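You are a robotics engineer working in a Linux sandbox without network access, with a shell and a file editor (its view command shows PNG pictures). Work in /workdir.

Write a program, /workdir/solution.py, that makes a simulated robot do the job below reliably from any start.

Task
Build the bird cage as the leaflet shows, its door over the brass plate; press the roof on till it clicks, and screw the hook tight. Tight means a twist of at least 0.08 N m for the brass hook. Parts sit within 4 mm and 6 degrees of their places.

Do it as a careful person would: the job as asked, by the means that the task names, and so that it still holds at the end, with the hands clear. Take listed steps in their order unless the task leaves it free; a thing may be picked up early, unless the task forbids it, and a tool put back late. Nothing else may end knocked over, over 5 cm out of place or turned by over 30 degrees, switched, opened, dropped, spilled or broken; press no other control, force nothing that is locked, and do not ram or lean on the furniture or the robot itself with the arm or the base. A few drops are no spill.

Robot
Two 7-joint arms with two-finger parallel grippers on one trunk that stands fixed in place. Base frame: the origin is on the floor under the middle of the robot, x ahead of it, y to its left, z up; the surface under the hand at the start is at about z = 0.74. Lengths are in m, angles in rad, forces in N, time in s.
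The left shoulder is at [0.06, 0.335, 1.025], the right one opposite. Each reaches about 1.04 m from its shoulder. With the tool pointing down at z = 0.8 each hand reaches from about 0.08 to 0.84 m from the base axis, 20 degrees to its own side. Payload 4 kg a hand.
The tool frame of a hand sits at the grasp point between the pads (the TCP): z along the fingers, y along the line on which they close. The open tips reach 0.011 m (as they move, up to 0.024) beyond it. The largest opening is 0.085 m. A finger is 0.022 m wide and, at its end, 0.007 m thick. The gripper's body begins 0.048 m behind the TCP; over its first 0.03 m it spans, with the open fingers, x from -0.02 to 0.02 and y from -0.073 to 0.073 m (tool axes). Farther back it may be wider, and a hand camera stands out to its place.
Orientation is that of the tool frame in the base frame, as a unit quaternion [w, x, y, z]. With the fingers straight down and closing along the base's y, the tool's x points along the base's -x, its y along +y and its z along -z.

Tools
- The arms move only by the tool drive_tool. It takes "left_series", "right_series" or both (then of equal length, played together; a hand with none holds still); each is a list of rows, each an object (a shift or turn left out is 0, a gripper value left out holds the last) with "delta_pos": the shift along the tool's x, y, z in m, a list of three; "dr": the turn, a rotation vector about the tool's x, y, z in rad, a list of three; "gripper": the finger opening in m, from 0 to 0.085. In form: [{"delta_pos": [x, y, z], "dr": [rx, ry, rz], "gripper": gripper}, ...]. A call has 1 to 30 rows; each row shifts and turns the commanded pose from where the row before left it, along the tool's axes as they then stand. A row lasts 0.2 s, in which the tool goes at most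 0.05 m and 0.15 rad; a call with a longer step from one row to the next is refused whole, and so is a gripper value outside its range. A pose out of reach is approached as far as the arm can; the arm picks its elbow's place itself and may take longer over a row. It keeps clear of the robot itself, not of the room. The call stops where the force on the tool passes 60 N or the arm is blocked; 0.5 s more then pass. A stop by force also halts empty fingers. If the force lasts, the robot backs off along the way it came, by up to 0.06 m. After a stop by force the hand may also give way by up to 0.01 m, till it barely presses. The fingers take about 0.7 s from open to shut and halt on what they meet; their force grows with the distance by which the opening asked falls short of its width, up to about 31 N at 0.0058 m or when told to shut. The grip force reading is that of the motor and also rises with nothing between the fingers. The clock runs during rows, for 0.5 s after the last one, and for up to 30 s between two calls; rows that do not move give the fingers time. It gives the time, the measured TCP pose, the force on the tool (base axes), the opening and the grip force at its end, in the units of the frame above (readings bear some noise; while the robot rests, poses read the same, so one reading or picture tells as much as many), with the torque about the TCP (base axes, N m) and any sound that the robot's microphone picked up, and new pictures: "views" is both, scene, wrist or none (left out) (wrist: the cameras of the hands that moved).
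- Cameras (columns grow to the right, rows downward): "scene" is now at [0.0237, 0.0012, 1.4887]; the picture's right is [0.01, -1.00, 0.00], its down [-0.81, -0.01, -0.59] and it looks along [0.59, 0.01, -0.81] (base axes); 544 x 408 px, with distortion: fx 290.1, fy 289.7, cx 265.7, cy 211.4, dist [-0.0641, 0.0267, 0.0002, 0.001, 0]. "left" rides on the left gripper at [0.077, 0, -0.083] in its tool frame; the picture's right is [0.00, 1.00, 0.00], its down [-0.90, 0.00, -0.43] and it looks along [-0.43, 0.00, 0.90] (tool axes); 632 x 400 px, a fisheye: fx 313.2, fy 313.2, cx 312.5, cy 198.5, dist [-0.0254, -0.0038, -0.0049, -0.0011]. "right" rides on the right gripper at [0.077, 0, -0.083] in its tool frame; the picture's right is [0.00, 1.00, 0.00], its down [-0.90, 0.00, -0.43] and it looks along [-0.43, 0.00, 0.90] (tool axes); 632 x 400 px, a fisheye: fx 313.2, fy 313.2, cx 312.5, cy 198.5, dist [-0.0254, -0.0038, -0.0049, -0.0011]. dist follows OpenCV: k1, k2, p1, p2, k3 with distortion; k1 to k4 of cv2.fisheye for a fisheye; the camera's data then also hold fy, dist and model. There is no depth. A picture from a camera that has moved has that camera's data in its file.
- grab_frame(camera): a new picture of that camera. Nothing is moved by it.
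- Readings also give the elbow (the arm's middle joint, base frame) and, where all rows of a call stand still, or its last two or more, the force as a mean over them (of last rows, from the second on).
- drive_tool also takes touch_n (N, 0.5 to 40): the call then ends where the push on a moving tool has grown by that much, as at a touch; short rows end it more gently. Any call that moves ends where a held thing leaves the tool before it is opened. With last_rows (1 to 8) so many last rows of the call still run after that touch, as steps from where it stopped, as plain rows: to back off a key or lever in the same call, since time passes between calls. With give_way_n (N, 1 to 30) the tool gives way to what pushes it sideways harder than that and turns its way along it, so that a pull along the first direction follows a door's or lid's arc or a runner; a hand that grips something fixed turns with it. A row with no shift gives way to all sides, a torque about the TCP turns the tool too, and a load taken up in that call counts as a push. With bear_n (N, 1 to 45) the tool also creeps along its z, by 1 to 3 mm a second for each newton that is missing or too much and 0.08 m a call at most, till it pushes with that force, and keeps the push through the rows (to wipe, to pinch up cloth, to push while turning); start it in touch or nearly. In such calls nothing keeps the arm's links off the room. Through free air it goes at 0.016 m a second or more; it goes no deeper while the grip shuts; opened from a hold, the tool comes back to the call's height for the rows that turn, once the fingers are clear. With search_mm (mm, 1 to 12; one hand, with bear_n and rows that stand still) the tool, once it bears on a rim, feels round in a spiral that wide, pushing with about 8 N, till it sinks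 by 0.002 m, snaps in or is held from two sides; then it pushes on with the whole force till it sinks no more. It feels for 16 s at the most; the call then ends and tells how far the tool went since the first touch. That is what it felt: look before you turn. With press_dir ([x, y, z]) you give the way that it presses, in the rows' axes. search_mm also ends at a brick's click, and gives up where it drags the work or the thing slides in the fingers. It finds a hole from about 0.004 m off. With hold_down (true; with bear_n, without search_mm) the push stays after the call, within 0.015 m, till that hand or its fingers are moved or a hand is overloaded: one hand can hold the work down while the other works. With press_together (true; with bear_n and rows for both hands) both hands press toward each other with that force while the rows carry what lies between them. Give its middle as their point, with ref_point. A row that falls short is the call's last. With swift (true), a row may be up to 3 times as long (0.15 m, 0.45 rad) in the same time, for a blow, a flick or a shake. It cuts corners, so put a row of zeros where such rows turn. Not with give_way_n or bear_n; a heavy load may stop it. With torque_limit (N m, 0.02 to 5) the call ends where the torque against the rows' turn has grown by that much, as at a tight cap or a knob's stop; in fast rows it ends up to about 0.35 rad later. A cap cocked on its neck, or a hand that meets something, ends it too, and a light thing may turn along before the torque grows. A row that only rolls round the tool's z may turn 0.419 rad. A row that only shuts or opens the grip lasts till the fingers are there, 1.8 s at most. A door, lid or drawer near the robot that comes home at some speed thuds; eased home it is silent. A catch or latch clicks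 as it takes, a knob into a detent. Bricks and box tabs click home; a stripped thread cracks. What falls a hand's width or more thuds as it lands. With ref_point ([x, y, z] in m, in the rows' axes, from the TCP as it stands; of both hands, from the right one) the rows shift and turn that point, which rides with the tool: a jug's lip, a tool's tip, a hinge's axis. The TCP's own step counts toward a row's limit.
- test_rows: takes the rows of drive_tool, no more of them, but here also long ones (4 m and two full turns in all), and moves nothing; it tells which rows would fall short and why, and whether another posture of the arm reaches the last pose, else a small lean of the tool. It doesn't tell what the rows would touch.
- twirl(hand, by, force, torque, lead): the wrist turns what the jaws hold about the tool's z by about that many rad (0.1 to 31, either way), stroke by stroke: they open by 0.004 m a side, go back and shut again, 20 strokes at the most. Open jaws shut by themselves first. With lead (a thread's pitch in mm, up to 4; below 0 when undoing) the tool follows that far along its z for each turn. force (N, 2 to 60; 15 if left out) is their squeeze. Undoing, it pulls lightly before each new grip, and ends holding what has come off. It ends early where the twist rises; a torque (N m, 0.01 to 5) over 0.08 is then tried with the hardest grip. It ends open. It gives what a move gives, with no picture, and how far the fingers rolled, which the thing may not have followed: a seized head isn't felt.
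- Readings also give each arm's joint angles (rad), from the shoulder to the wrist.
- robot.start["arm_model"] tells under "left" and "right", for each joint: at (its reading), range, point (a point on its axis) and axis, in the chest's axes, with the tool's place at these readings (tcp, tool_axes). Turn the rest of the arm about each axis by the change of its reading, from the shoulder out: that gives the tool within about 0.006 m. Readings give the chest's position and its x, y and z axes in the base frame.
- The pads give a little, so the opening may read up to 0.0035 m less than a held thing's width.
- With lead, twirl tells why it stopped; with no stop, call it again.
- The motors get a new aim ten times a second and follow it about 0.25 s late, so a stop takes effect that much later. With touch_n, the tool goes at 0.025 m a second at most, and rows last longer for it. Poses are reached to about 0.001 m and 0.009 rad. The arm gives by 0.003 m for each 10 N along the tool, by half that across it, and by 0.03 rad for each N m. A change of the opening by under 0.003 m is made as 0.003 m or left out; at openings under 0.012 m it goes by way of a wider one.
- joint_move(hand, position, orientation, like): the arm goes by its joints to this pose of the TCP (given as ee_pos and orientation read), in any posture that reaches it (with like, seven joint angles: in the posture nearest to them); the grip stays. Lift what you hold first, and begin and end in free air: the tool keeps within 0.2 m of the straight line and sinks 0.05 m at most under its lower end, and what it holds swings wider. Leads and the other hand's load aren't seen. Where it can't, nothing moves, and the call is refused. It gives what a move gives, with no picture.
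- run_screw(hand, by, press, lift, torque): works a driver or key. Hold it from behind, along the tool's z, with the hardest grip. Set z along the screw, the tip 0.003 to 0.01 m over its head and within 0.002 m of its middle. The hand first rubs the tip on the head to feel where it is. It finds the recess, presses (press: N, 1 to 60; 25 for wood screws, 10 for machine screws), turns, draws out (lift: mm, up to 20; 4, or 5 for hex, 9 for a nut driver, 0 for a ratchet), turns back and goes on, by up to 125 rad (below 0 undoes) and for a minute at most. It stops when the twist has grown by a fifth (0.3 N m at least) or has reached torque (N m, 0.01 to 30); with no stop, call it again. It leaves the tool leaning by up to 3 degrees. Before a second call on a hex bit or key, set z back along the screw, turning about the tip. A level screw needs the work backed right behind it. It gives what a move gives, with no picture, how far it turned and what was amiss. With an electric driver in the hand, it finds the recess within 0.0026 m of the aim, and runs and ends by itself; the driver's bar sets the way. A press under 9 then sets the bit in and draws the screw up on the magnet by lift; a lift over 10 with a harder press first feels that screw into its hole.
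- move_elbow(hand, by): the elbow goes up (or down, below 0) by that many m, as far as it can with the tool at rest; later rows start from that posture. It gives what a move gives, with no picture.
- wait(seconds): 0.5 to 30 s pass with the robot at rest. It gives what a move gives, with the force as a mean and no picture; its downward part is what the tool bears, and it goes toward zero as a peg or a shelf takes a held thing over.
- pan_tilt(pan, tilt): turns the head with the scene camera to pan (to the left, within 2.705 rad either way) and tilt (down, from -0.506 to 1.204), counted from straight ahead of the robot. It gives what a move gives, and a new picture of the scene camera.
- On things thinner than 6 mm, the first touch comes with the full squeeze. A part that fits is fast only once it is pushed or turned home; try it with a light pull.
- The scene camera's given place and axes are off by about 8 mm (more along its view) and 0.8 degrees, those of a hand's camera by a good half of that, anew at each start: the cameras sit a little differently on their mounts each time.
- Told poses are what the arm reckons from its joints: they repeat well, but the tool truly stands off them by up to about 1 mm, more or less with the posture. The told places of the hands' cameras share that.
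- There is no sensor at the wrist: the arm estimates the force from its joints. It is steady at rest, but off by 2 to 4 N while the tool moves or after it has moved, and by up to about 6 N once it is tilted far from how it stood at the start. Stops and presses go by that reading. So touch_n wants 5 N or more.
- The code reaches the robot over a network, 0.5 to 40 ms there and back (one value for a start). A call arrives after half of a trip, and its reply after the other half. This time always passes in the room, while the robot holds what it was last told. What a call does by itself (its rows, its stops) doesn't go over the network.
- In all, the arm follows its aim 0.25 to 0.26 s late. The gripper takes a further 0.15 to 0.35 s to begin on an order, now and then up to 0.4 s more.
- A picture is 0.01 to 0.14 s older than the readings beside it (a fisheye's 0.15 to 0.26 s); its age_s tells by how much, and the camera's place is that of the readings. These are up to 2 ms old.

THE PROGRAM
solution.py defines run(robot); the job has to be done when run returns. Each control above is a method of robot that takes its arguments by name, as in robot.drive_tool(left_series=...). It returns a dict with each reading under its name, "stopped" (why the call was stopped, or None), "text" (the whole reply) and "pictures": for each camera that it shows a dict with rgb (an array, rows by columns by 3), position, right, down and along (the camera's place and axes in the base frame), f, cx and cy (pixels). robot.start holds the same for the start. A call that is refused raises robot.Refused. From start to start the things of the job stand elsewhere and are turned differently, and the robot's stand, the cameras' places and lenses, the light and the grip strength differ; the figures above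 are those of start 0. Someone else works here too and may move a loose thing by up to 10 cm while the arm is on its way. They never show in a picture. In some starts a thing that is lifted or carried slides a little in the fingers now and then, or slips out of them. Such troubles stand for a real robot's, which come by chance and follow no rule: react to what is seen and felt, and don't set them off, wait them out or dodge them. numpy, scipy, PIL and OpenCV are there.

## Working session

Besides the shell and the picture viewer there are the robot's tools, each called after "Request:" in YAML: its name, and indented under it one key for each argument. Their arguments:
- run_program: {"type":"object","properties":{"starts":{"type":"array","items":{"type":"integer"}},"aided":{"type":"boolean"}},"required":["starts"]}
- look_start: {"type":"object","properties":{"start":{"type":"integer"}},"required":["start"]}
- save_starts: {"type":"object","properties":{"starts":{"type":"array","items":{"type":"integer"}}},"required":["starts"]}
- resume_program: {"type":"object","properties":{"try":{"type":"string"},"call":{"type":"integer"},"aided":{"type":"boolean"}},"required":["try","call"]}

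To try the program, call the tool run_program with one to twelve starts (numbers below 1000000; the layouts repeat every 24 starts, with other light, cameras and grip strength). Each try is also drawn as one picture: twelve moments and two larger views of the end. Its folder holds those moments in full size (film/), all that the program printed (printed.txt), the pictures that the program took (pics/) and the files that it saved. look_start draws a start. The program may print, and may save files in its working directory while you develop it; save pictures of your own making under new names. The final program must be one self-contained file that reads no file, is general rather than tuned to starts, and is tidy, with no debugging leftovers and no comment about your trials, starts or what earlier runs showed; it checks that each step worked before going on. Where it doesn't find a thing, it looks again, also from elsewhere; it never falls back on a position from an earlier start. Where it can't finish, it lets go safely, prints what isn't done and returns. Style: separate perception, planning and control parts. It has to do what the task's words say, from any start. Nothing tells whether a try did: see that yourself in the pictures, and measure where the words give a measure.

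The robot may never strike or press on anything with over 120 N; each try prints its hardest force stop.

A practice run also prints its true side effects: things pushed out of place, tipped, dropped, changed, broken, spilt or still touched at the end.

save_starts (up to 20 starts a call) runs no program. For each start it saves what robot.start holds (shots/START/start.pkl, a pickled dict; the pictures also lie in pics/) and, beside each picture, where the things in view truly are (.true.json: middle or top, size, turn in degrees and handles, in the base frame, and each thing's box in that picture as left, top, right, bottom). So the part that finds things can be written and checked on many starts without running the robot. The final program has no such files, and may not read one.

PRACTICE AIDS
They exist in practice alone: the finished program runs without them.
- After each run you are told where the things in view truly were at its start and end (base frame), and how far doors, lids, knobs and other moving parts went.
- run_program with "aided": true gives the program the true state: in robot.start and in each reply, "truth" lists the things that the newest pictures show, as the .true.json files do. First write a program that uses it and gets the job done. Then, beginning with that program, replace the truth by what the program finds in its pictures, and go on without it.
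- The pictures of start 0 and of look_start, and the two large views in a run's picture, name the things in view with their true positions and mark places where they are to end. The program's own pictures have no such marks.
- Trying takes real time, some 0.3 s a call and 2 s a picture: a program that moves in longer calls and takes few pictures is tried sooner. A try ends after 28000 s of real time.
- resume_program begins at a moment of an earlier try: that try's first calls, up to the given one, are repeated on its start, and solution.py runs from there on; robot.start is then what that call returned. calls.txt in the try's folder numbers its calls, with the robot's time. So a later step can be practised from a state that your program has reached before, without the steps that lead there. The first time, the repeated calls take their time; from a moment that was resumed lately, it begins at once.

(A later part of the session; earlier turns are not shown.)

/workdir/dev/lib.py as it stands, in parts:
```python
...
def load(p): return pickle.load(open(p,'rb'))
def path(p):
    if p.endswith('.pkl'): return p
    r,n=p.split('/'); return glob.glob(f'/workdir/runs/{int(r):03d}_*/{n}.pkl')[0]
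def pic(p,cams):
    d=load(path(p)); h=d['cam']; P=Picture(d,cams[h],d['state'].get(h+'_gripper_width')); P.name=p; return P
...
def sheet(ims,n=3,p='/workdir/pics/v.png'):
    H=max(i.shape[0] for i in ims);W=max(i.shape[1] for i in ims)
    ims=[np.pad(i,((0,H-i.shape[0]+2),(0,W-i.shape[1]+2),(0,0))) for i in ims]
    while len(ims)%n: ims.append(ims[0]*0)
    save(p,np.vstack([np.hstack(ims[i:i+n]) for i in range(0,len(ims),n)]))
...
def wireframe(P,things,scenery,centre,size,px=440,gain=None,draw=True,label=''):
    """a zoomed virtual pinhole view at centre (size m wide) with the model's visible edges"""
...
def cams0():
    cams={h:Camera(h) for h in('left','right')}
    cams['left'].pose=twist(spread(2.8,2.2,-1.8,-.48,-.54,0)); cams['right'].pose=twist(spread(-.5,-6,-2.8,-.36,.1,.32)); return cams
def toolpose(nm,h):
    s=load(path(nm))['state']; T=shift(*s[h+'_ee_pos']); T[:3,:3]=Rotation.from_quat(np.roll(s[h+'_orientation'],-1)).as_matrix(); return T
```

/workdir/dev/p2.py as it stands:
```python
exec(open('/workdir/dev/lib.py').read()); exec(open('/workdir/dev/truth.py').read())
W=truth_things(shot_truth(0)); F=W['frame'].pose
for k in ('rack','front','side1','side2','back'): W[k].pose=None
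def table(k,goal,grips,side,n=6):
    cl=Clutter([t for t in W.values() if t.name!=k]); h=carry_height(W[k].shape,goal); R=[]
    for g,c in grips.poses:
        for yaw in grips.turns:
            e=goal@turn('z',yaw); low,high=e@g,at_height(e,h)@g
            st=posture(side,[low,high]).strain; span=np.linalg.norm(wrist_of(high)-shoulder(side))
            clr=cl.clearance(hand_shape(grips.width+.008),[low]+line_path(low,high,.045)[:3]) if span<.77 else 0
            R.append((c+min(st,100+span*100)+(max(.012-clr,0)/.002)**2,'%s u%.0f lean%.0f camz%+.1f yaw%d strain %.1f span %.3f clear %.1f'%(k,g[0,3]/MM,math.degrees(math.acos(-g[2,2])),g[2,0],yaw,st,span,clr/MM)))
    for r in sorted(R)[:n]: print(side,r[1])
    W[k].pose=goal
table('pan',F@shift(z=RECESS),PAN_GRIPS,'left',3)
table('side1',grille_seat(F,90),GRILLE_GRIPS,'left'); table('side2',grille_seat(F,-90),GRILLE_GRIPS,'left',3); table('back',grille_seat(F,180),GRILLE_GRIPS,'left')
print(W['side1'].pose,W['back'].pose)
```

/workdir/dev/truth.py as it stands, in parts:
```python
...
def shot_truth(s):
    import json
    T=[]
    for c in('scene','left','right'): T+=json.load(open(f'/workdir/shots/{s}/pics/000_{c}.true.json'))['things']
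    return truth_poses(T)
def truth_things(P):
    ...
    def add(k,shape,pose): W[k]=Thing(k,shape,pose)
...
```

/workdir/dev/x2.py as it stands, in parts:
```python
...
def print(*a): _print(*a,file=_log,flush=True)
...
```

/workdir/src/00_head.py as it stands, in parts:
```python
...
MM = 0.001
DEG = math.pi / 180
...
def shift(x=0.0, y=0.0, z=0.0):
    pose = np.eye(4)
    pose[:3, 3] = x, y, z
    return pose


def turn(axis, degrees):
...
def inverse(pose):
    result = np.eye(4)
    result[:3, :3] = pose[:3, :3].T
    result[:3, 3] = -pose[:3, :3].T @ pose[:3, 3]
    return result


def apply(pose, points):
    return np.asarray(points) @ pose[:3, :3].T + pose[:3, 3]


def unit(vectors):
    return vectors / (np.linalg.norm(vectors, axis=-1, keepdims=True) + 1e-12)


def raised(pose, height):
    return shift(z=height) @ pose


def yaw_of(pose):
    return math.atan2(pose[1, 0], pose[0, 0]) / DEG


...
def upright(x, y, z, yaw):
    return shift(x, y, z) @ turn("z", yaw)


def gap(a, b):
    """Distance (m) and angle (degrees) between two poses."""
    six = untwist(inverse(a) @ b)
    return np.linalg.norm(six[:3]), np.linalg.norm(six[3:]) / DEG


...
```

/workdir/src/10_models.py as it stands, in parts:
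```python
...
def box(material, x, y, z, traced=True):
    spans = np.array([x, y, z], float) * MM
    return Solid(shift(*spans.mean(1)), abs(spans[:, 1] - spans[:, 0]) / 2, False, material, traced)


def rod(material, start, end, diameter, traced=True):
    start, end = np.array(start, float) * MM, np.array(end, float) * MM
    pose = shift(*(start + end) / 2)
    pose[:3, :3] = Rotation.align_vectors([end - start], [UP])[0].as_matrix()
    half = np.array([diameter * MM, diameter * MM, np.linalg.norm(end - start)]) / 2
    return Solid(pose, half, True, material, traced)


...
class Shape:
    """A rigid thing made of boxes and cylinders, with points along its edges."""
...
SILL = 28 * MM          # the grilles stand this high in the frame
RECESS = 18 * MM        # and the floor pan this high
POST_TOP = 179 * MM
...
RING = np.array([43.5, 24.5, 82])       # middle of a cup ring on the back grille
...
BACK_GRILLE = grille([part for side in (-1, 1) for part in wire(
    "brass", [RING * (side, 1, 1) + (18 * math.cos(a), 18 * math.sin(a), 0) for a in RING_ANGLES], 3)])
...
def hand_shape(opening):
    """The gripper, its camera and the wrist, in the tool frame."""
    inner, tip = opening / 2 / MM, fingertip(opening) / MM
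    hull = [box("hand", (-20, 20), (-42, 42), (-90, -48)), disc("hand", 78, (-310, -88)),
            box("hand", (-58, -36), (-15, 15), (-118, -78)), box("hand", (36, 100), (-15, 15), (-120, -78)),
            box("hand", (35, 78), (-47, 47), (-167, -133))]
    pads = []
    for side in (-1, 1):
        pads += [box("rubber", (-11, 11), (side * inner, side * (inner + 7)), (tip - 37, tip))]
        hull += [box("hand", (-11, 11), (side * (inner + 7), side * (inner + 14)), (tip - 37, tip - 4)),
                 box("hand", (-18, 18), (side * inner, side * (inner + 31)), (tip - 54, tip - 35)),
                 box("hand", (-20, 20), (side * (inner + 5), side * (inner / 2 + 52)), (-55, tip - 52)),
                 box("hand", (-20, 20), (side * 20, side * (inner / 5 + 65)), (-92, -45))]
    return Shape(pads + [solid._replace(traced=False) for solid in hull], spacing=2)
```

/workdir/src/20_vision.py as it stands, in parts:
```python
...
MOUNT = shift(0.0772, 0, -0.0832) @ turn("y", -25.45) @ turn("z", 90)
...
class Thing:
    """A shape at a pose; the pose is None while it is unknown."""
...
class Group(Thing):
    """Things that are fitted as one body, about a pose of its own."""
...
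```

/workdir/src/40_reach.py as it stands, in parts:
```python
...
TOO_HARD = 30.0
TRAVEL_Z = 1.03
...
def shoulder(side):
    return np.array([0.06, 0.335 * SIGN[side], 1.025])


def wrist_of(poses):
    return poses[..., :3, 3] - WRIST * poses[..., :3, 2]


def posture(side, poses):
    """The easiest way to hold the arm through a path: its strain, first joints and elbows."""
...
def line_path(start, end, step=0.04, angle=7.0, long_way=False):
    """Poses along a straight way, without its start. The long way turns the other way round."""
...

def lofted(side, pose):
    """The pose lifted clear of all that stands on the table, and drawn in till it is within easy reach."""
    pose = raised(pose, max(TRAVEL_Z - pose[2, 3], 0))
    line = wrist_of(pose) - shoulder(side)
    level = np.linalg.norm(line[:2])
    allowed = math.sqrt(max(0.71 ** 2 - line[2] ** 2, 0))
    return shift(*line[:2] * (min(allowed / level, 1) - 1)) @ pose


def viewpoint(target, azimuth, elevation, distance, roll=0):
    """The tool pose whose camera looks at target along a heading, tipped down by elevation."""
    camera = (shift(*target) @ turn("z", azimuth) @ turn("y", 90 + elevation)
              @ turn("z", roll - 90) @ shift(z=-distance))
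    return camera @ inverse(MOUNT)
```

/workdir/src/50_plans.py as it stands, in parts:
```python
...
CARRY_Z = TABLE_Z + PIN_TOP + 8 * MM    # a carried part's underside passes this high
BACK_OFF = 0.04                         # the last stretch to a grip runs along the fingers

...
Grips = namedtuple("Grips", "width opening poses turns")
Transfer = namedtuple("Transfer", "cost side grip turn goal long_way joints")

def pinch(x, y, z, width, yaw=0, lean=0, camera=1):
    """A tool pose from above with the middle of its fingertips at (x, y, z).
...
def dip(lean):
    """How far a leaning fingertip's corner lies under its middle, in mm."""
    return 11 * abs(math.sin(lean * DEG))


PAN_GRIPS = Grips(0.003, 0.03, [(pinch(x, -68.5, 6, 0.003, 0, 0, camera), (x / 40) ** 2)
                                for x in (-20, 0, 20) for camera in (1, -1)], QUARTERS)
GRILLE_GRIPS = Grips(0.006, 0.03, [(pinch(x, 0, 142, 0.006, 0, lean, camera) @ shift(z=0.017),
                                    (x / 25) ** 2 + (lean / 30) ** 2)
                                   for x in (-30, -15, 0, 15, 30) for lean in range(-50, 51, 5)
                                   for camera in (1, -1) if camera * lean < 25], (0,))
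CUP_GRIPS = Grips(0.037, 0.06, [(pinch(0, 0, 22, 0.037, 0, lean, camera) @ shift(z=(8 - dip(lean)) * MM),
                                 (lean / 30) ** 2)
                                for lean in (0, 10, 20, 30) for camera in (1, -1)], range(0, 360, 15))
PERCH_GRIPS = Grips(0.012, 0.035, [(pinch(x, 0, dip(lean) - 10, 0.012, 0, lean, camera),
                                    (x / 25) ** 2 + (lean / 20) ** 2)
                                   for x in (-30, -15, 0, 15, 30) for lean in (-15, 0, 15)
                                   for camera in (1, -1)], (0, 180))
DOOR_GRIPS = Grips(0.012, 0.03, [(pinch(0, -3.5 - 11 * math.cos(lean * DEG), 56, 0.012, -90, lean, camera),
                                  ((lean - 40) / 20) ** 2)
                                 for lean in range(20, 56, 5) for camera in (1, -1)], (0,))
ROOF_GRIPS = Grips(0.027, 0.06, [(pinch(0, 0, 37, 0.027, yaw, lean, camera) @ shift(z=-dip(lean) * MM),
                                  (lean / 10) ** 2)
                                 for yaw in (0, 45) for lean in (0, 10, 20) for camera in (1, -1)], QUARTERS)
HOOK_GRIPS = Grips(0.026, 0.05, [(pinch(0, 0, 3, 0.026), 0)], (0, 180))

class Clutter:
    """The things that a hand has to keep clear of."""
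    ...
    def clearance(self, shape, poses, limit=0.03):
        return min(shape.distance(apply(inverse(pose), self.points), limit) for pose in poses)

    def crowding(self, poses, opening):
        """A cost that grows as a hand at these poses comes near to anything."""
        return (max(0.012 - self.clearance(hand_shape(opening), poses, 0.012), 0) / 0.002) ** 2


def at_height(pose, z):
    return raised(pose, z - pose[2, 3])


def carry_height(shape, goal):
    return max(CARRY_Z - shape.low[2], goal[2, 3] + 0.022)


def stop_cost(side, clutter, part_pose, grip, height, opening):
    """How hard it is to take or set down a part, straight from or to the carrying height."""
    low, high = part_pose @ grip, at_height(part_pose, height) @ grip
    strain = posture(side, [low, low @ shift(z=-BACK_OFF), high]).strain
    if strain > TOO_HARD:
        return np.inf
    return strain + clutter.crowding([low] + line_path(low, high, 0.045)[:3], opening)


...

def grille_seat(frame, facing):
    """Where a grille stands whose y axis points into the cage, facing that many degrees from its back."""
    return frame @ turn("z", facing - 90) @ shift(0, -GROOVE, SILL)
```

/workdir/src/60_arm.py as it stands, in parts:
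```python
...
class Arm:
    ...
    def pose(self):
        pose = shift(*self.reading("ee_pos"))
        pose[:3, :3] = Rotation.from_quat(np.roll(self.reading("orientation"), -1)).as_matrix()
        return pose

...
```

```bash
cd /workdir && python3 - <<'EOF'
p='/workdir/src/50_plans.py'; s=open(p).read()
s=s.replace("pinch(x, -68.5, 6, 0.003","pinch(x, -68.5, 11, 0.003")
a=s.index('def stop_cost'); b=s.index('def grille_seat')
s=s[:a]+'''def way_out(side, part_pose, grip, height):
    """Tool poses from a grip up to the carrying height: straight up first, then drawn in if need be."""
    low = part_pose @ grip
    high = at_height(part_pose, height) @ grip
    return [low, raised(low, min(UNSEAT, high[2, 3] - low[2, 3])), drawn_in(side, high)]


def way_in(goal, grip, height):
    return [at_height(goal, height) @ grip, goal @ grip]


def stop_cost(side, clutter, way, opening):
    """How hard a way to or from a grip is on the arm, and how near to things it takes the hand."""
    low = min(way, key=lambda pose: pose[2, 3])
    strain = posture(side, way + [low @ shift(z=-BACK_OFF)]).strain
    if strain > TOO_HARD:
        return np.inf
    return strain + clutter.crowding([raised(low, z) for z in (0.008, 0.04, 0.08, 0.12)], opening)


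def plan_transfer(sides, part, goal, grips, things):
    """The easiest hand, grip and way to take a part to its goal, or None."""
    clutter = Clutter([thing for thing in things if thing is not part])
    height = carry_height(part.shape, goal)
    options = []
    for side, (grip, cost) in itertools.product(sides, grips.poses):
        ends = [(stop_cost(side, clutter, way_in(goal @ turn("z", yaw), grip, height), grips.width + 0.008), yaw)
                for yaw in grips.turns]
        if min(ends)[0] < TOO_HARD:
            starts = [(stop_cost(side, clutter, way_out(side, part.pose @ turn("z", yaw), grip, height),
                                 grips.opening), yaw) for yaw in grips.turns]
            options += [Transfer(cost + a + b, side, grip, turn("z", first), goal @ turn("z", last), False, None)
                        for a, first in starts for b, last in ends if a + b < TOO_HARD]
    plans = []
    for option in sorted(options, key=lambda option: option.cost)[:60]:
        side = option.side
        low, free, high = way_out(side, part.pose @ option.turn, option.grip, height)
        over, end = way_in(option.goal, option.grip, height)
        rise = [pose @ inverse(option.grip) for pose in line_path(free, high, 0.03)]
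        if np.linalg.norm(high[:2, 3] - low[:2, 3]) > MM and clutter.clearance(part.shape, rise) < 6 * MM:
            continue
        for long_way in (False, True)[:1 + (gap(high, over)[1] > 60)]:
            way = [lofted(side, low), low, free, high] + line_path(high, over, 0.08, 15, long_way) + [end]
            strain, joints, _ = posture(side, way)
            if strain < TOO_HARD:
                plans.append(option._replace(cost=option.cost + strain + len(way) / 20,
                                             long_way=long_way, joints=joints))
    return min(plans, key=lambda plan: plan.cost, default=None)


'''+s[b:]
s=s.replace("BACK_OFF = 0.04 ","UNSEAT = 0.05                           # a part is free of its holder this far up\nBACK_OFF = 0.04 ")
open(p,'w').write(s)
p='/workdir/src/40_reach.py'; s=open(p).read()
a=s.index('def lofted'); b=s.index('def viewpoint')
s=s[:a]+'''def drawn_in(side, pose):
    """The pose, moved level toward the shoulder till it is within easy reach."""
    line = wrist_of(pose) - shoulder(side)
    allowed = math.sqrt(max(0.712 ** 2 - line[2] ** 2, 0))
    return shift(*line[:2] * (min(allowed / np.linalg.norm(line[:2]), 1) - 1)) @ pose


def lofted(side, pose):
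    """The pose, lifted clear of all that stands on the table."""
    return drawn_in(side, raised(pose, max(TRAVEL_Z - pose[2, 3], 0)))


'''+s[b:]
open(p,'w').write(s)
EOF
python3 dev/p1.py 0 2
```

```text
== layout 0 rack [0.75 0.22] -92
   pan l c7.5 at(-20,-68) lean0 camz+0.0 long0 q[0.  1.3 1.3] 0.3s
   side1 l c17.6 at(-3,0) lean25 camz+0.4 long0 q[-0.1  1.7  1.8] 0.2s
   side2 l c6.7 at(-11,-0) lean30 camz+0.5 long0 q[ 0.2  1.6 -1.5] 0.4s
   back l c10.4 at(-24,-0) lean50 camz+0.8 long0 q[ 0.5  1.6 -1.6] 0.1s
   cup1 NONE 0.3s
   cup2 NONE 0.4s
   perch l c0.6 at(0,0) lean0 camz+0.0 long0 q[-0.   1.3  1.6] 0.4s
   front l c2.9 at(-4,0) lean30 camz+0.5 long0 q[-0.2  1.5  1.5] 0.3s
   door l c6.3 at(0,-30) lean55 camz-0.8 long0 q[1.  1.3 1.5] 0.1s
   roof r c1.5 at(5,-0) lean10 camz+0.2 long0 q[-0.   1.4  0.2] 0.3s
   hook r c30.4 at(0,0) lean0 camz+0.0 long0 q[0.  1.3 0.1] 0.0s
== layout 2 rack [0.74 0.21] -91
   pan l c7.5 at(20,-68) lean0 camz+0.0 long0 q[-0.   1.3 -0.1] 0.2s
   side1 l c17.6 at(-3,0) lean25 camz+0.4 long0 q[-0.1  1.7  1.8] 0.2s
   side2 l c6.7 at(-11,-0) lean30 camz+0.5 long0 q[ 0.2  1.6 -1.5] 0.4s
   back l c10.4 at(-24,-0) lean50 camz+0.8 long0 q[ 0.5  1.6 -1.6] 0.1s
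   cup1 NONE 0.3s
   cup2 NONE 0.4s
   perch l c0.6 at(0,0) lean0 camz+0.0 long0 q[ 0.   1.4 -1.9] 0.4s
   front l c2.0 at(-3,0) lean25 camz+0.4 long0 q[-0.3  1.5  1.6] 0.3s
   door r c8.1 at(-0,-22) lean20 camz+0.3 long0 q[-0.3  0.9  0.5] 0.1s
   roof r c1.5 at(5,-0) lean10 camz+0.2 long0 q[ 0.   1.4 -0.1] 0.2s
   hook r c29.5 at(0,0) lean0 camz+0.0 long0 q[0.  1.3 0.3] 0.0s
```

```bash
cd /workdir && cat > dev/f3.py <<'EOF'
exec(open('/workdir/dev/lib.py').read())
c=cams0()
back=upright(.748,.219,.74,-92)@shift(0,.075,.018)
P=pic('3/leaf1',c); Q=pic('3/leaf0',c)
B=Thing('b',BACK_GRILLE,back)
ims=[wireframe(p,[B],[],apply(back,(0,.02,.09)),.2,600,draw=d) for p in (P,Q) for d in (0,1)]
sheet(ims,2)
EOF
python3 dev/f3.py
```

```text
(no output)
```

View /workdir/pics/v.png

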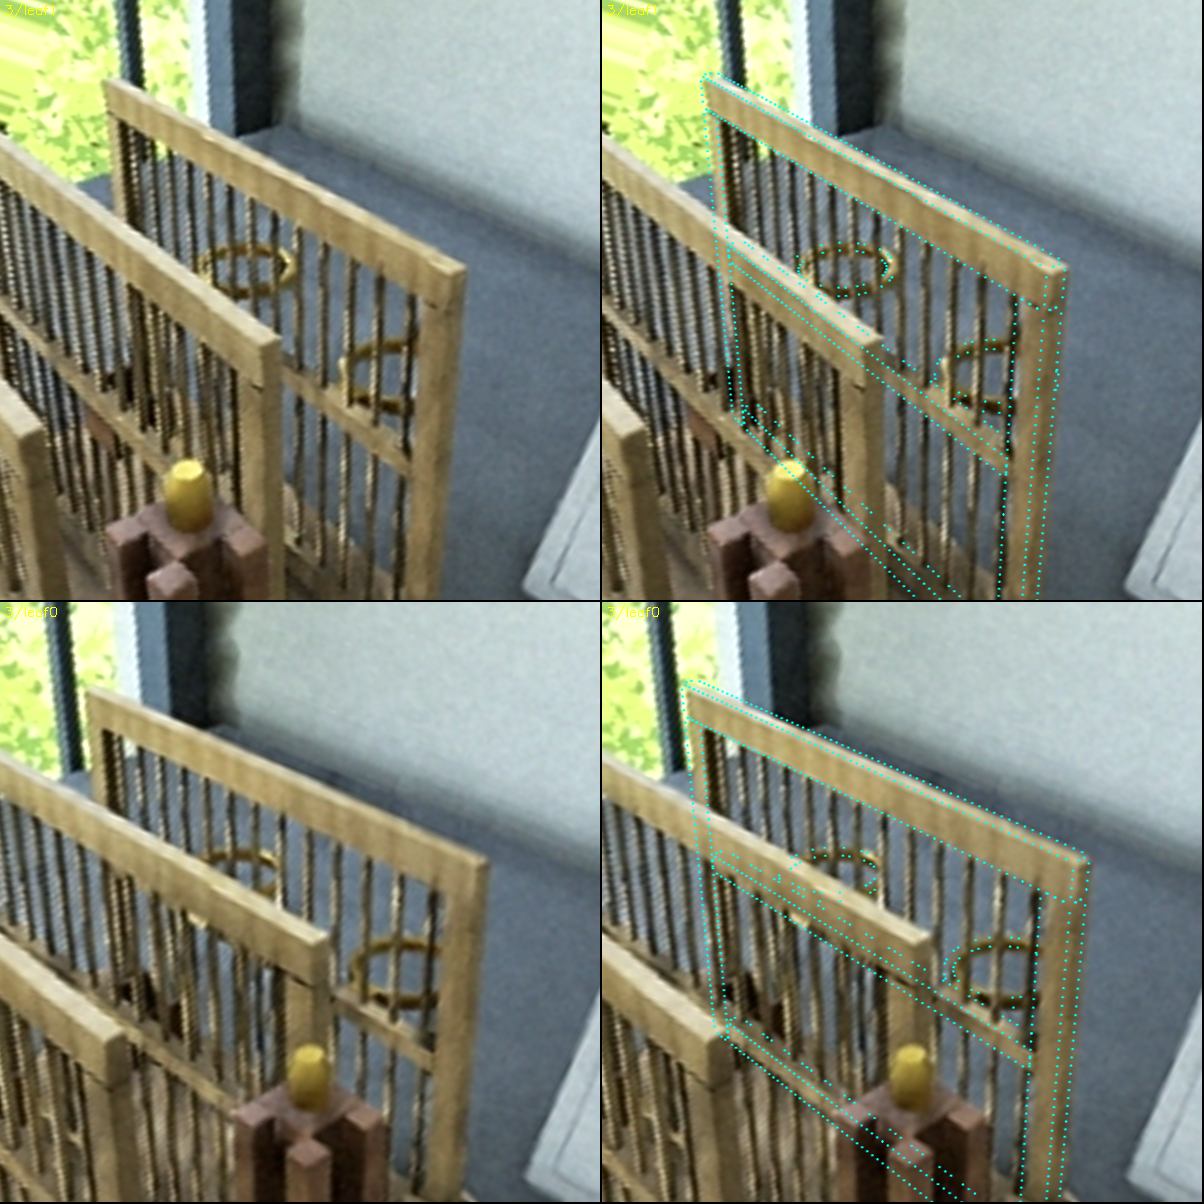

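```bash
cd /workdir && python3 - <<'EOF'
p='/workdir/src/50_plans.py'; s=open(p).read()
a=s.index('CUP_GRIPS ='); b=s.index('PERCH_GRIPS =')
s=s[:a]+'''CUP_GRIPS = Grips(0.037, 0.06, [(pinch(-5 * math.sin(lean * DEG), 0, 13.5 + dip(lean), 0.037, 0, lean, camera),
                                 (lean / 40) ** 2)
                                for lean in (35, 45, 55) for camera in (1, -1)], range(0, 360, 10))
'''+s[b:]
open(p,'w').write(s)
EOF
cat >> dev/p2.py <<'EOF'
B=W['back'].pose
for side in ('left','right'):
    table('cup1',B@shift(*(RING*(1,1,1)-(0,0,9))*MM),CUP_GRIPS,side,5); table('cup2',B@shift(*(RING*(-1,1,1)-(0,0,9))*MM),CUP_GRIPS,side,5)
EOF
sed -i 's/\[low\]+line_path(low,high,.045)\[:3\]/[raised(low,z) for z in(.008,.04,.08,.12)]/' dev/p2.py; python3 dev/p2.py | grep cup
```

```text
left cup1 u11 lean35 camz-0.6 yaw120 strain 0.1 span 0.648 clear 1.2
left cup1 u11 lean35 camz+0.6 yaw120 strain 0.1 span 0.648 clear 1.2
left cup1 u13 lean45 camz-0.7 yaw120 strain 0.2 span 0.626 clear 1.2
left cup1 u13 lean45 camz+0.7 yaw120 strain 0.2 span 0.626 clear 1.2
left cup1 u15 lean55 camz+0.8 yaw120 strain 0.3 span 0.607 clear 1.2
left cup2 u15 lean55 camz+0.8 yaw70 strain 0.4 span 0.499 clear 0.7
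left cup2 u15 lean55 camz-0.8 yaw70 strain 0.5 span 0.499 clear 0.7
left cup2 u11 lean35 camz+0.6 yaw60 strain 0.0 span 0.590 clear -0.1
left cup2 u13 lean45 camz-0.7 yaw60 strain 1.0 span 0.537 clear 0.1
left cup2 u13 lean45 camz+0.7 yaw60 strain 1.0 span 0.537 clear 0.1
right cup1 u11 lean35 camz+0.6 yaw120 strain 0.0 span 0.571 clear 1.2
right cup1 u11 lean35 camz-0.6 yaw120 strain 0.8 span 0.571 clear 1.2
right cup1 u15 lean55 camz+0.8 yaw120 strain 0.4 span 0.469 clear 1.2
right cup1 u13 lean45 camz-0.7 yaw120 strain 1.2 span 0.517 clear 1.2
right cup1 u13 lean45 camz+0.7 yaw120 strain 1.2 span 0.517 clear 1.2
right cup2 u15 lean55 camz+0.8 yaw70 strain 0.5 span 0.536 clear 0.7
right cup2 u15 lean55 camz-0.8 yaw70 strain 0.5 span 0.536 clear 0.7
right cup2 u13 lean45 camz-0.7 yaw60 strain 0.2 span 0.599 clear 0.1
right cup2 u13 lean45 camz+0.7 yaw60 strain 0.2 span 0.599 clear 0.1
right cup2 u11 lean35 camz+0.6 yaw60 strain 0.1 span 0.624 clear -0.1
```

```bash
cd /workdir && python3 - <<'EOF'
p='/workdir/src/10_models.py'; s=open(p).read()
a=s.index('    for side in (-1, 1):\n        pads +='); b=s.index('    return Shape(pads +')
s=s[:a]+'''    for side in (-1, 1):
        knuckle = (0, side * (54 + inner / 4), -59 - 0.6 * inner)
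        pads += [box("rubber", (-11, 11), (side * inner, side * (inner + 7)), (tip - 37, tip))]
        hull += [box("hand", (-10, 10), (side * (inner + 7), side * (inner + 13.5)), (tip - 37, tip - 4)),
                 box("hand", (-14, 14), (side * (inner + 1), side * (inner + 29)), (tip - 51, tip - 37)),
                 rod("hand", (0, side * (inner + 24), tip - 43), knuckle, 16),
                 rod("hand", (0, side * 31, -80), np.add(knuckle, (0, side * 8, 0)), 20)]
        hull += [rod("hand", (x, side * (inner + 8), tip - 41), (x, side * 14, -72), 14) for x in (-13, 13)]
'''+s[b:]
open(p,'w').write(s)
EOF
cat > dev/f4.py <<'EOF'
exec(open('/workdir/dev/lib.py').read())
c=cams0(); ims=[]
for n in ('8/p001','8/p002','8/p004','8/p003'):
    P=pic(n,c); T=shift(-.0025,0,0)@toolpose(n,'left'); w=load(path(n))['state']['left_gripper_width']
    H=Thing('h',Shape([s._replace(traced=True) for s in hand_shape(w).solids]),T)
    ims.append(wireframe(P,[H],[],apply(T,(0,0,-.055)),.21,450,gain=2.2))
c=cams0()
for n in ('8/p011','5/held','6/panpre','7/d0'):
    P=pic(n,c); H=Thing('h',Shape([s._replace(traced=True) for s in P.pads.solids]),P.tool)
    ims.append(wireframe(P,[H],[],apply(P.tool,(0,0,-.015)),.17,450,gain=2.2))
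sheet(ims,4)
EOF
python3 dev/f4.py; python3 dev/p2.py | grep "right cup"
```

```text
right cup1 u11 lean35 camz+0.6 yaw110 strain 0.0 span 0.574 clear 4.1
right cup1 u11 lean35 camz-0.6 yaw110 strain 0.2 span 0.574 clear 4.1
right cup1 u15 lean55 camz+0.8 yaw110 strain 0.3 span 0.475 clear 4.2
right cup1 u15 lean55 camz-0.8 yaw110 strain 0.4 span 0.475 clear 4.2
right cup1 u13 lean45 camz-0.7 yaw110 strain 0.9 span 0.522 clear 4.0
right cup2 u13 lean45 camz-0.7 yaw70 strain 0.3 span 0.564 clear 4.8
right cup2 u13 lean45 camz+0.7 yaw70 strain 0.3 span 0.564 clear 4.8
right cup2 u11 lean35 camz+0.6 yaw70 strain 0.1 span 0.597 clear 4.1
right cup2 u11 lean35 camz-0.6 yaw70 strain 0.1 span 0.597 clear 4.1
right cup2 u15 lean55 camz+0.8 yaw70 strain 0.5 span 0.536 clear 4.1
```

View /workdir/pics/v.png

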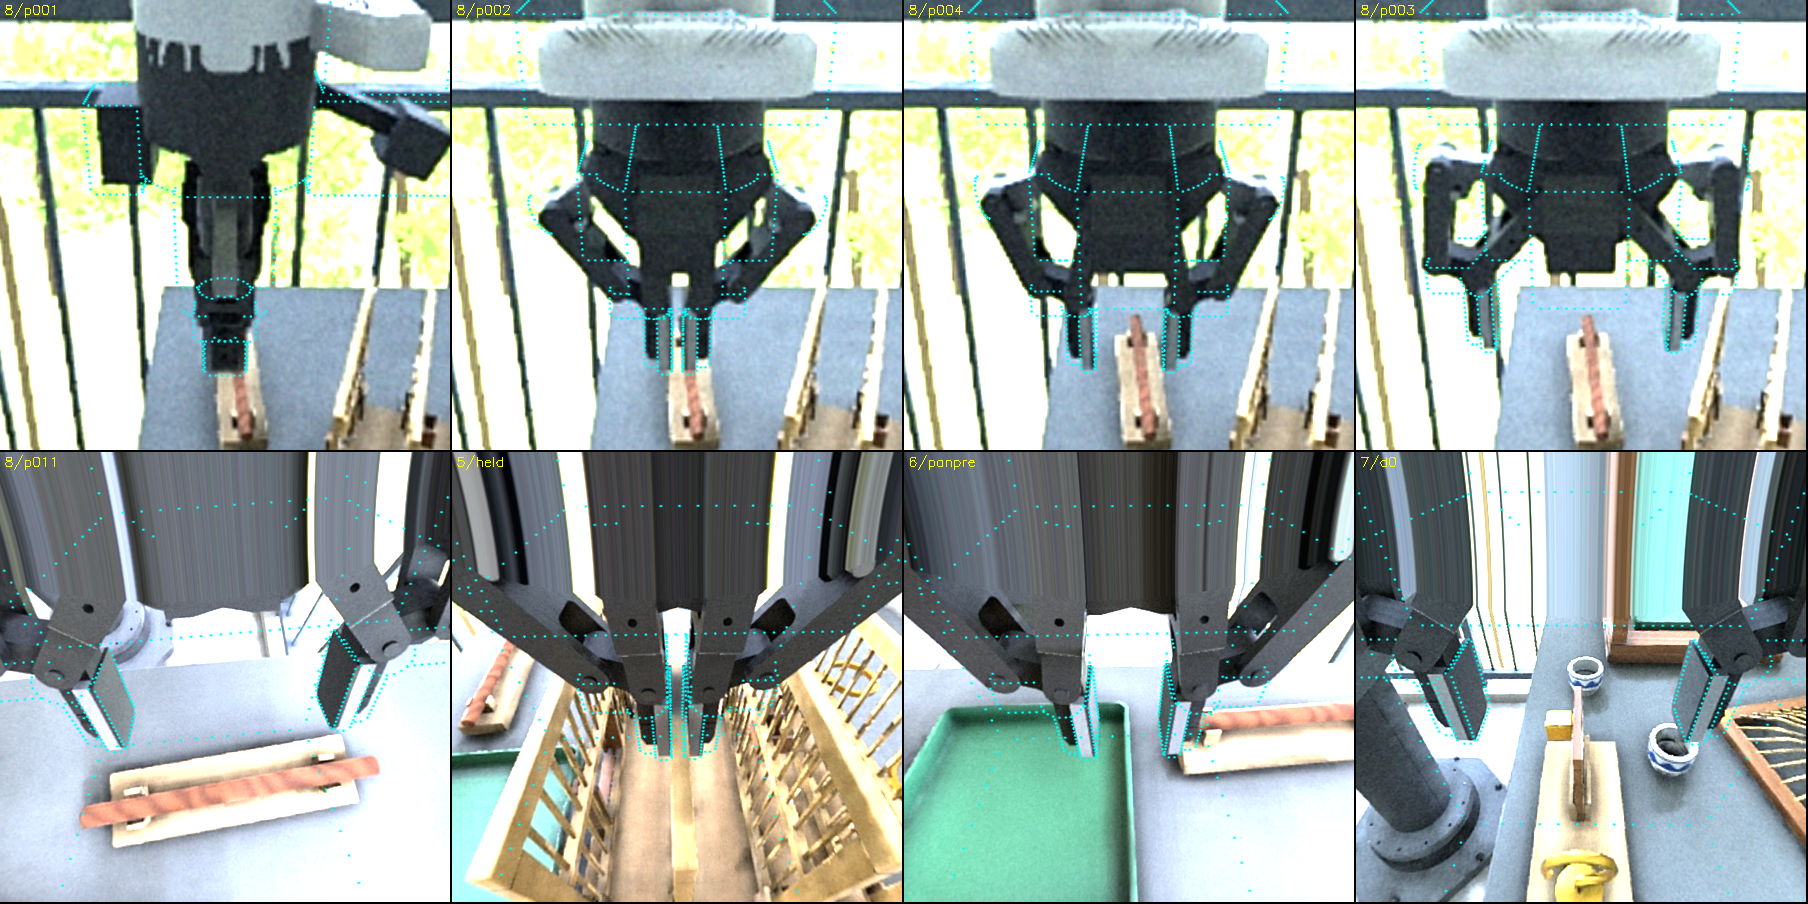

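```bash
cd /workdir && python3 - <<'EOF'
p='/workdir/src/50_plans.py'; s=open(p).read()
s=s.replace('''        return (max(0.012 - self.clearance(hand_shape(opening), poses, 0.012), 0) / 0.002) ** 2
''','''        room = self.clearance(hand_shape(opening), poses, 0.012)
        return ((0.012 - room) / 0.003) ** 2 if room > 1.5 * MM else np.inf
''')
s=s.replace('''                                  ((lean - 40) / 20) ** 2)
                                 for lean in range(20, 56, 5)''','''                                  ((lean - 25) / 15) ** 2)
                                 for lean in range(10, 41, 5)''')
s=s.replace("HOOK_GRIPS = Grips(0.026, 0.05,","HOOK_GRIPS = Grips(0.026, 0.04,")
s=s.replace('''def plan_transfer(sides, part, goal, grips, things):
    """The easiest hand, grip and way to take a part to its goal, or None."""''','''def plan_transfer(side, part, goal, grips, things):
    """The easiest grip and way to take a part to its goal, or None."""''')
s=s.replace("for side, (grip, cost) in itertools.product(sides, grips.poses):","for grip, cost in grips.poses:")
s=s.replace("Transfer(cost + a + b, side, grip,","Transfer(cost + a + b, grip,").replace("        side = option.side\n","")
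s=s.replace('"cost side grip turn goal long_way joints"','"cost grip turn goal long_way joints"')
s+='''def runner_grip(lean, camera):
    """The tool pose that holds the front grille by its two door runners."""
    return pinch(0, -5 - 11 * math.cos(lean * DEG), 30, 0.068, -90, lean, camera)


def drag_stops(start, heading, distance, yaw):
    """The rack's poses as it is turned on the spot, drawn straight and turned again.

    Pushed sideways, the grille that serves as its handle would slide in its slot.
    """
    turned = upright(*start[:3, 3], heading)
    drawn = turned @ shift(y=-distance)
    return [start, turned, drawn, upright(*drawn[:3, 3], yaw)]


def plan_runner_grip(side, stops, handle, things):
    """The best grip on the runners for taking the rack through its stops, and the joints to begin with."""
    clutter = Clutter(things)
    places = [pose for a, b in zip(stops, stops[1:]) for pose in [a] + line_path(a, b, 0.03, 10)]
    options = []
    for lean, camera in itertools.product((35, 45, 55), (1, -1)):
        grip = runner_grip(lean, camera)
        way = [place @ handle @ grip for place in places]
        first, last = way[0] @ shift(z=-BACK_OFF), way[-1] @ shift(z=-BACK_OFF)
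        strain, joints, _ = posture(side, [raised(first, 0.1), first] + way + [last, raised(last, 0.1)])
        if strain < TOO_HARD:
            options.append((strain + clutter.crowding([first, last] + way, 0.085), grip, joints))
    cost, grip, joints = min(options, key=lambda option: option[0], default=(np.inf, None, None))
    return (grip, joints) if cost < TOO_HARD else None


def plan_drag(side, rack, front, seats, things):
    """The rack's stops on a way to where the arm can take each grille to its seat, or None.

    seats maps the grilles in the rack to their seats in the cage.
    """
    group = Group([rack, front, *seats], rack.pose)
    others = [thing for thing in things if thing not in group.members]
    clutter = Clutter(others)
    first = yaw_of(rack.pose)
    moves = np.array(list(itertools.product(first + np.arange(-50, 51, 5), np.arange(0, 0.2, 0.01),
                                            first + np.arange(-70, 71, 5))))
    ends = np.array([drag_stops(rack.pose, *move)[-1] for move in moves])
    costs = abs(moves[:, 0] - first) / 10 + moves[:, 1] / 0.02 + abs(moves[:, 2] - moves[:, 0]) / 10
    for index, (part, seat) in enumerate(seats.items()):
        height = carry_height(part.shape, seat)
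        lift = UNSEAT if index == len(seats) - 1 else height - part.pose[2, 3]
        easiest = np.full(len(moves), np.inf)
        for grip, cost in GRILLE_GRIPS.poses:
            cost += stop_cost(side, clutter, way_in(seat, grip, height), GRILLE_GRIPS.opening)
            if cost < TOO_HARD:
                wrists = wrist_of(ends @ raised(group.members[part], lift) @ grip)
                span = np.linalg.norm(wrists - shoulder(side), axis=1)
                easiest = np.minimum(easiest, cost + (np.maximum(span - 0.69, 0) / 0.008) ** 2)
        costs += easiest
    for index in np.argsort(costs)[:1500]:
        stops = drag_stops(rack.pose, *moves[index])
        places = [pose for a, b in zip(stops, stops[1:]) for pose in line_path(a, b, 0.03, 10)]
        if all(clutter.clearance(group.shape, [place], 0.02) > 0.012 for place in reversed(places)):
            if plan_runner_grip(side, stops, group.members[front], others):
                return stops
    return None


def body(side, pose, elbow):
    """Balls that cover an arm: their middles and radii."""
    joints = [shoulder(side), elbow, wrist_of(pose), apply(pose, (0, 0, -0.06))]
    middles = np.vstack([np.linspace(a, b, 8) for a, b in zip(joints, joints[1:])]
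                        + [apply(pose, [(0.075, 0, -0.12), (0, 0.035, -0.01), (0, -0.035, -0.01)])])
    return middles, np.r_[np.full(24, 0.058), 0.05, 0.035, 0.035]


def room_between(a, b):
    return (np.linalg.norm(a[0][:, None] - b[0], axis=2) - a[1][:, None] - b[1]).min()


def plan_view(side, target, wish, things, other_bodies, sights=()):
    """Where a hand's camera sees target as nearly as it can from wish (azimuth, elevation, distance).

    Returns the poses of its way there and the joints to begin with, or None.
    """
    clutter = Clutter(things)
    options = []
    for across, up, back, roll in itertools.product(range(-45, 46, 15), (-15, 0, 15), (0, 0.04, 0.08),
                                                    (0, 180, 45, -45, 135, -135)):
        view = viewpoint(target, wish[0] + across, wish[1] + up, wish[2] + back, roll)
        standoff = shift(*unit((view @ MOUNT)[:3, 3] - target) * 0.06) @ view
        way = [lofted(side, standoff), standoff, view]
        strain, joints, elbows = posture(side, way)
        cost = strain + (across / 20) ** 2 + (up / 15) ** 2 + back / 0.03 + (roll % 180 > 0)
        if cost < TOO_HARD:
            options.append((cost, way, joints, elbows[-1]))
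    for _, way, joints, elbow in sorted(options, key=lambda option: option[0]):
        own = body(side, way[-1], elbow)
        if all(room_between(own, other) > 0.025 for other in other_bodies) and own[0][:, 2].min() > 0.8:
            if clutter.clearance(hand_shape(0.085), way) > 0.025:
                return way, joints
    return None


'''
open(p,'w').write(s)
EOF
cat > dev/p1.py <<'EOF'
exec(open('/workdir/dev/lib.py').read()); exec(open('/workdir/dev/truth.py').read())
import time
def desc(p,part):
    if p is None: return 'NONE'
    g=p.grip; lean=math.degrees(math.acos(-g[2,2]))
    return 'c%.1f u%.0f l%.0f%s%s'%(p.cost,g[0,3]/MM,lean,'^' if g[2,0]>=0 else 'v','L'*p.long_way)
for s in map(int,sys.argv[1:]):
    W=truth_things(shot_truth(s)); F=W['frame'].pose; print('== layout',s,'rack',W['rack'].pose[:2,3],yaw_of(W['rack'].pose).__round__(),end=' ')
    def do(k,goal,grips):
        side='left' if W[k].pose[1,3]>0 else 'right'
        t=time.time(); p=plan_transfer(side,W[k],goal,grips,list(W.values())); W[k].pose=goal; return k+' '+desc(p,W[k])
    o=[do('pan',F@shift(z=RECESS),PAN_GRIPS)]
    seats={W['side1']:grille_seat(F,90),W['side2']:grille_seat(F,-90),W['back']:grille_seat(F,180)}
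    t=time.time(); stops=plan_drag('left',W['rack'],W['front'],seats,list(W.values()))
    if stops is None: print('NO DRAG',time.time()-t); continue
    old=W['rack'].pose; new=stops[-1]; print('->',round(yaw_of(stops[1])),(new[:2,3]*1000).round(),round(yaw_of(new)),'%.1fs'%(time.time()-t))
    for k in('rack','front','side1','side2','back'): W[k].pose=new@inverse(old)@W[k].pose
    o+=[do(t.name,g,GRILLE_GRIPS) for t,g in seats.items()]
    for k in('rack','front'): W[k].pose=old@inverse(new)@W[k].pose
    B=W['back'].pose
    o+=[do('cup1',B@shift(*(RING*(1,1,1)-(0,0,9))*MM),CUP_GRIPS),do('cup2',B@shift(*(RING*(-1,1,1)-(0,0,9))*MM),CUP_GRIPS),
    do('perch',F@turn('z',90)@shift(z=SILL+.074),PERCH_GRIPS),do('front',grille_seat(F,0),GRILLE_GRIPS)]
    o+=[do('door',W['front'].pose@shift(0,-.0065,.016),DOOR_GRIPS),do('roof',F@shift(z=POST_TOP),ROOF_GRIPS),do('hook',F@shift(z=POST_TOP+.052),HOOK_GRIPS)]
    print('   ',' | '.join(o))
EOF
time python3 dev/p1.py 0 1 2 3 4 5 6 7 8 9 10 11
```

```text
== layout 0 rack [0.75 0.22] -92 -> -107 [642. 251.] -107 0.6s
    pan c3.7 u-20 l0^ | side1 c6.5 u-3 l25^ | side2 c2.5 u4 l30^ | back c10.5 u-9 l50^ | cup1 c8.6 u11 l35^ | cup2 c8.8 u11 l35^ | perch c0.6 u0 l0^ | front c2.9 u-4 l30^ | door c3.7 u-0 l15^ | roof c1.5 u5 l10^ | hook c7.6 u0 l0^
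== layout 1 rack [0.76 0.24] -88 -> -108 [677. 267.] -108 4.2s
    pan c3.7 u20 l0^ | side1 c16.7 u26 l30^ | side2 c3.6 u-10 l35^ | back c9.0 u21 l50^ | cup1 c8.7 u11 l35^ | cup2 c8.8 u11 l35^ | perch c0.6 u0 l0^ | front c2.8 u-5 l35^ | door c3.4 u-0 l15^ | roof c1.5 u5 l10^ | hook c7.5 u0 l0^
== layout 2 rack [0.74 0.21] -91 NO DRAG 6.980481386184692
== layout 3 rack [0.78 0.23] -83 -> -108 [664. 269.] -108 1.0s
    pan c3.7 u-20 l0^ | side1 c11.9 u26 l30^ | side2 c2.7 u4 l30^ | back c9.2 u21 l50^ | cup1 c8.6 u11 l35^ | cup2 c8.3 u13 l45v | perch c0.6 u0 l0^ | front c1.9 u-4 l30^ | door c3.4 u-0 l15^ | roof c1.5 u5 l10^ | hook c7.4 u0 l0^
== layout 4 rack [0.79 0.27] -108 -> -103 [646. 308.] -103 0.6s
    pan c3.7 u20 l0^ | side1 c7.3 u26 l30^ | side2 c2.1 u3 l25^ | back c10.0 u-9 l50^ | cup1 c8.7 u11 l35^ | cup2 c8.4 u13 l45v | perch c0.6 u0 l0^ | front c11.4 u-15 l0^ | door c3.7 u-0 l15^ | roof c1.5 u5 l10^ | hook c7.6 u0 l0^
== layout 5 rack [0.78 0.29] -79 -> -99 [648. 309.] -104 0.6s
    pan c3.7 u20 l0^ | side1 c8.3 u26 l30^ | side2 c1.9 u3 l25^ | back c9.0 u-9 l50^ | cup1 c8.6 u11 l35^ | cup2 c8.2 u13 l45v | perch c0.6 u0 l0^ | front c1.9 u-4 l30^ | door c3.4 u-0 l15^ | roof c1.5 u5 l10^ | hook c7.6 u0 l0^
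== layout 6 rack [0.76 0.23] -101 -> -101 [652. 249.] -111 0.6s
    pan c3.7 u-20 l0^ | side1 c11.0 u26 l30^ | side2 c2.0 u4 l30^ | back c9.0 u21 l50^ | cup1 c8.6 u11 l35^ | cup2 c8.7 u13 l45v | perch c0.6 u0 l0^ | front c10.6 u-1 l5v | door c3.4 u-0 l15^ | roof c1.5 u5 l10^ | hook c7.6 u0 l0^
== layout 7 rack [0.75 0.25] -98 -> -103 [672. 265.] -108 2.1s
    pan c3.7 u20 l0^ | side1 c13.8 u26 l30^ | side2 c3.2 u5 l35^ | back c9.2 u21 l50^ | cup1 c8.5 u11 l35^ | cup2 c8.6 u11 l35^ | perch c0.6 u0 l0^ | front c8.9 u25 l40^ | door c3.4 u-0 l15^ | roof c1.5 u5 l10^ | hook c8.5 u0 l0^
== layout 8 rack [0.75 0.25] -98 NO DRAG 4.9252848625183105
== layout 9 rack [0.77 0.28] -63 -> -98 [691. 289.] -108 3.8s
    pan c3.7 u20 l0^ | side1 c19.4 u-3 l25^ | side2 c3.6 u5 l40^ | back c8.3 u21 l50^ | cup1 c8.6 u11 l35^ | cup2 c8.2 u13 l45v | perch c0.6 u0 l0^ | front c0.8 u-2 l15v | door c3.7 u-0 l15^ | roof c1.5 u5 l10^ | hook c8.3 u0 l0^
== layout 10 rack [0.75 0.26] -83 -> -98 [671. 274.] -108 1.9s
    pan c3.7 u20 l0^ | side1 c14.4 u26 l30^ | side2 c2.8 u5 l35^ | back c8.9 u21 l50^ | cup1 c8.6 u11 l35^ | cup2 c8.3 u13 l45v | perch c0.6 u0 l0^ | front c1.4 u-3 l25^ | door c3.5 u-0 l20^ | roof c1.5 u5 l10^ | hook c7.5 u0 l0^
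== layout 11 rack [0.76 0.24] -99 -> -104 [634. 274.] -104 0.6s
    pan c3.7 u20 l0^ | side1 c4.7 u-3 l25^ | side2 c2.2 u3 l25^ | back c10.8 u-24 l50^ | cup1 c8.6 u11 l35^ | cup2 c8.8 u11 l35^ | perch c0.6 u0 l0^ | front c10.5 u-1 l5v | door c3.4 u-0 l15^ | roof c1.5 u5 l10^ | hook c7.2 u0 l0^
real	1m5.563s
user	1m3.661s
sys	0m1.601s
```

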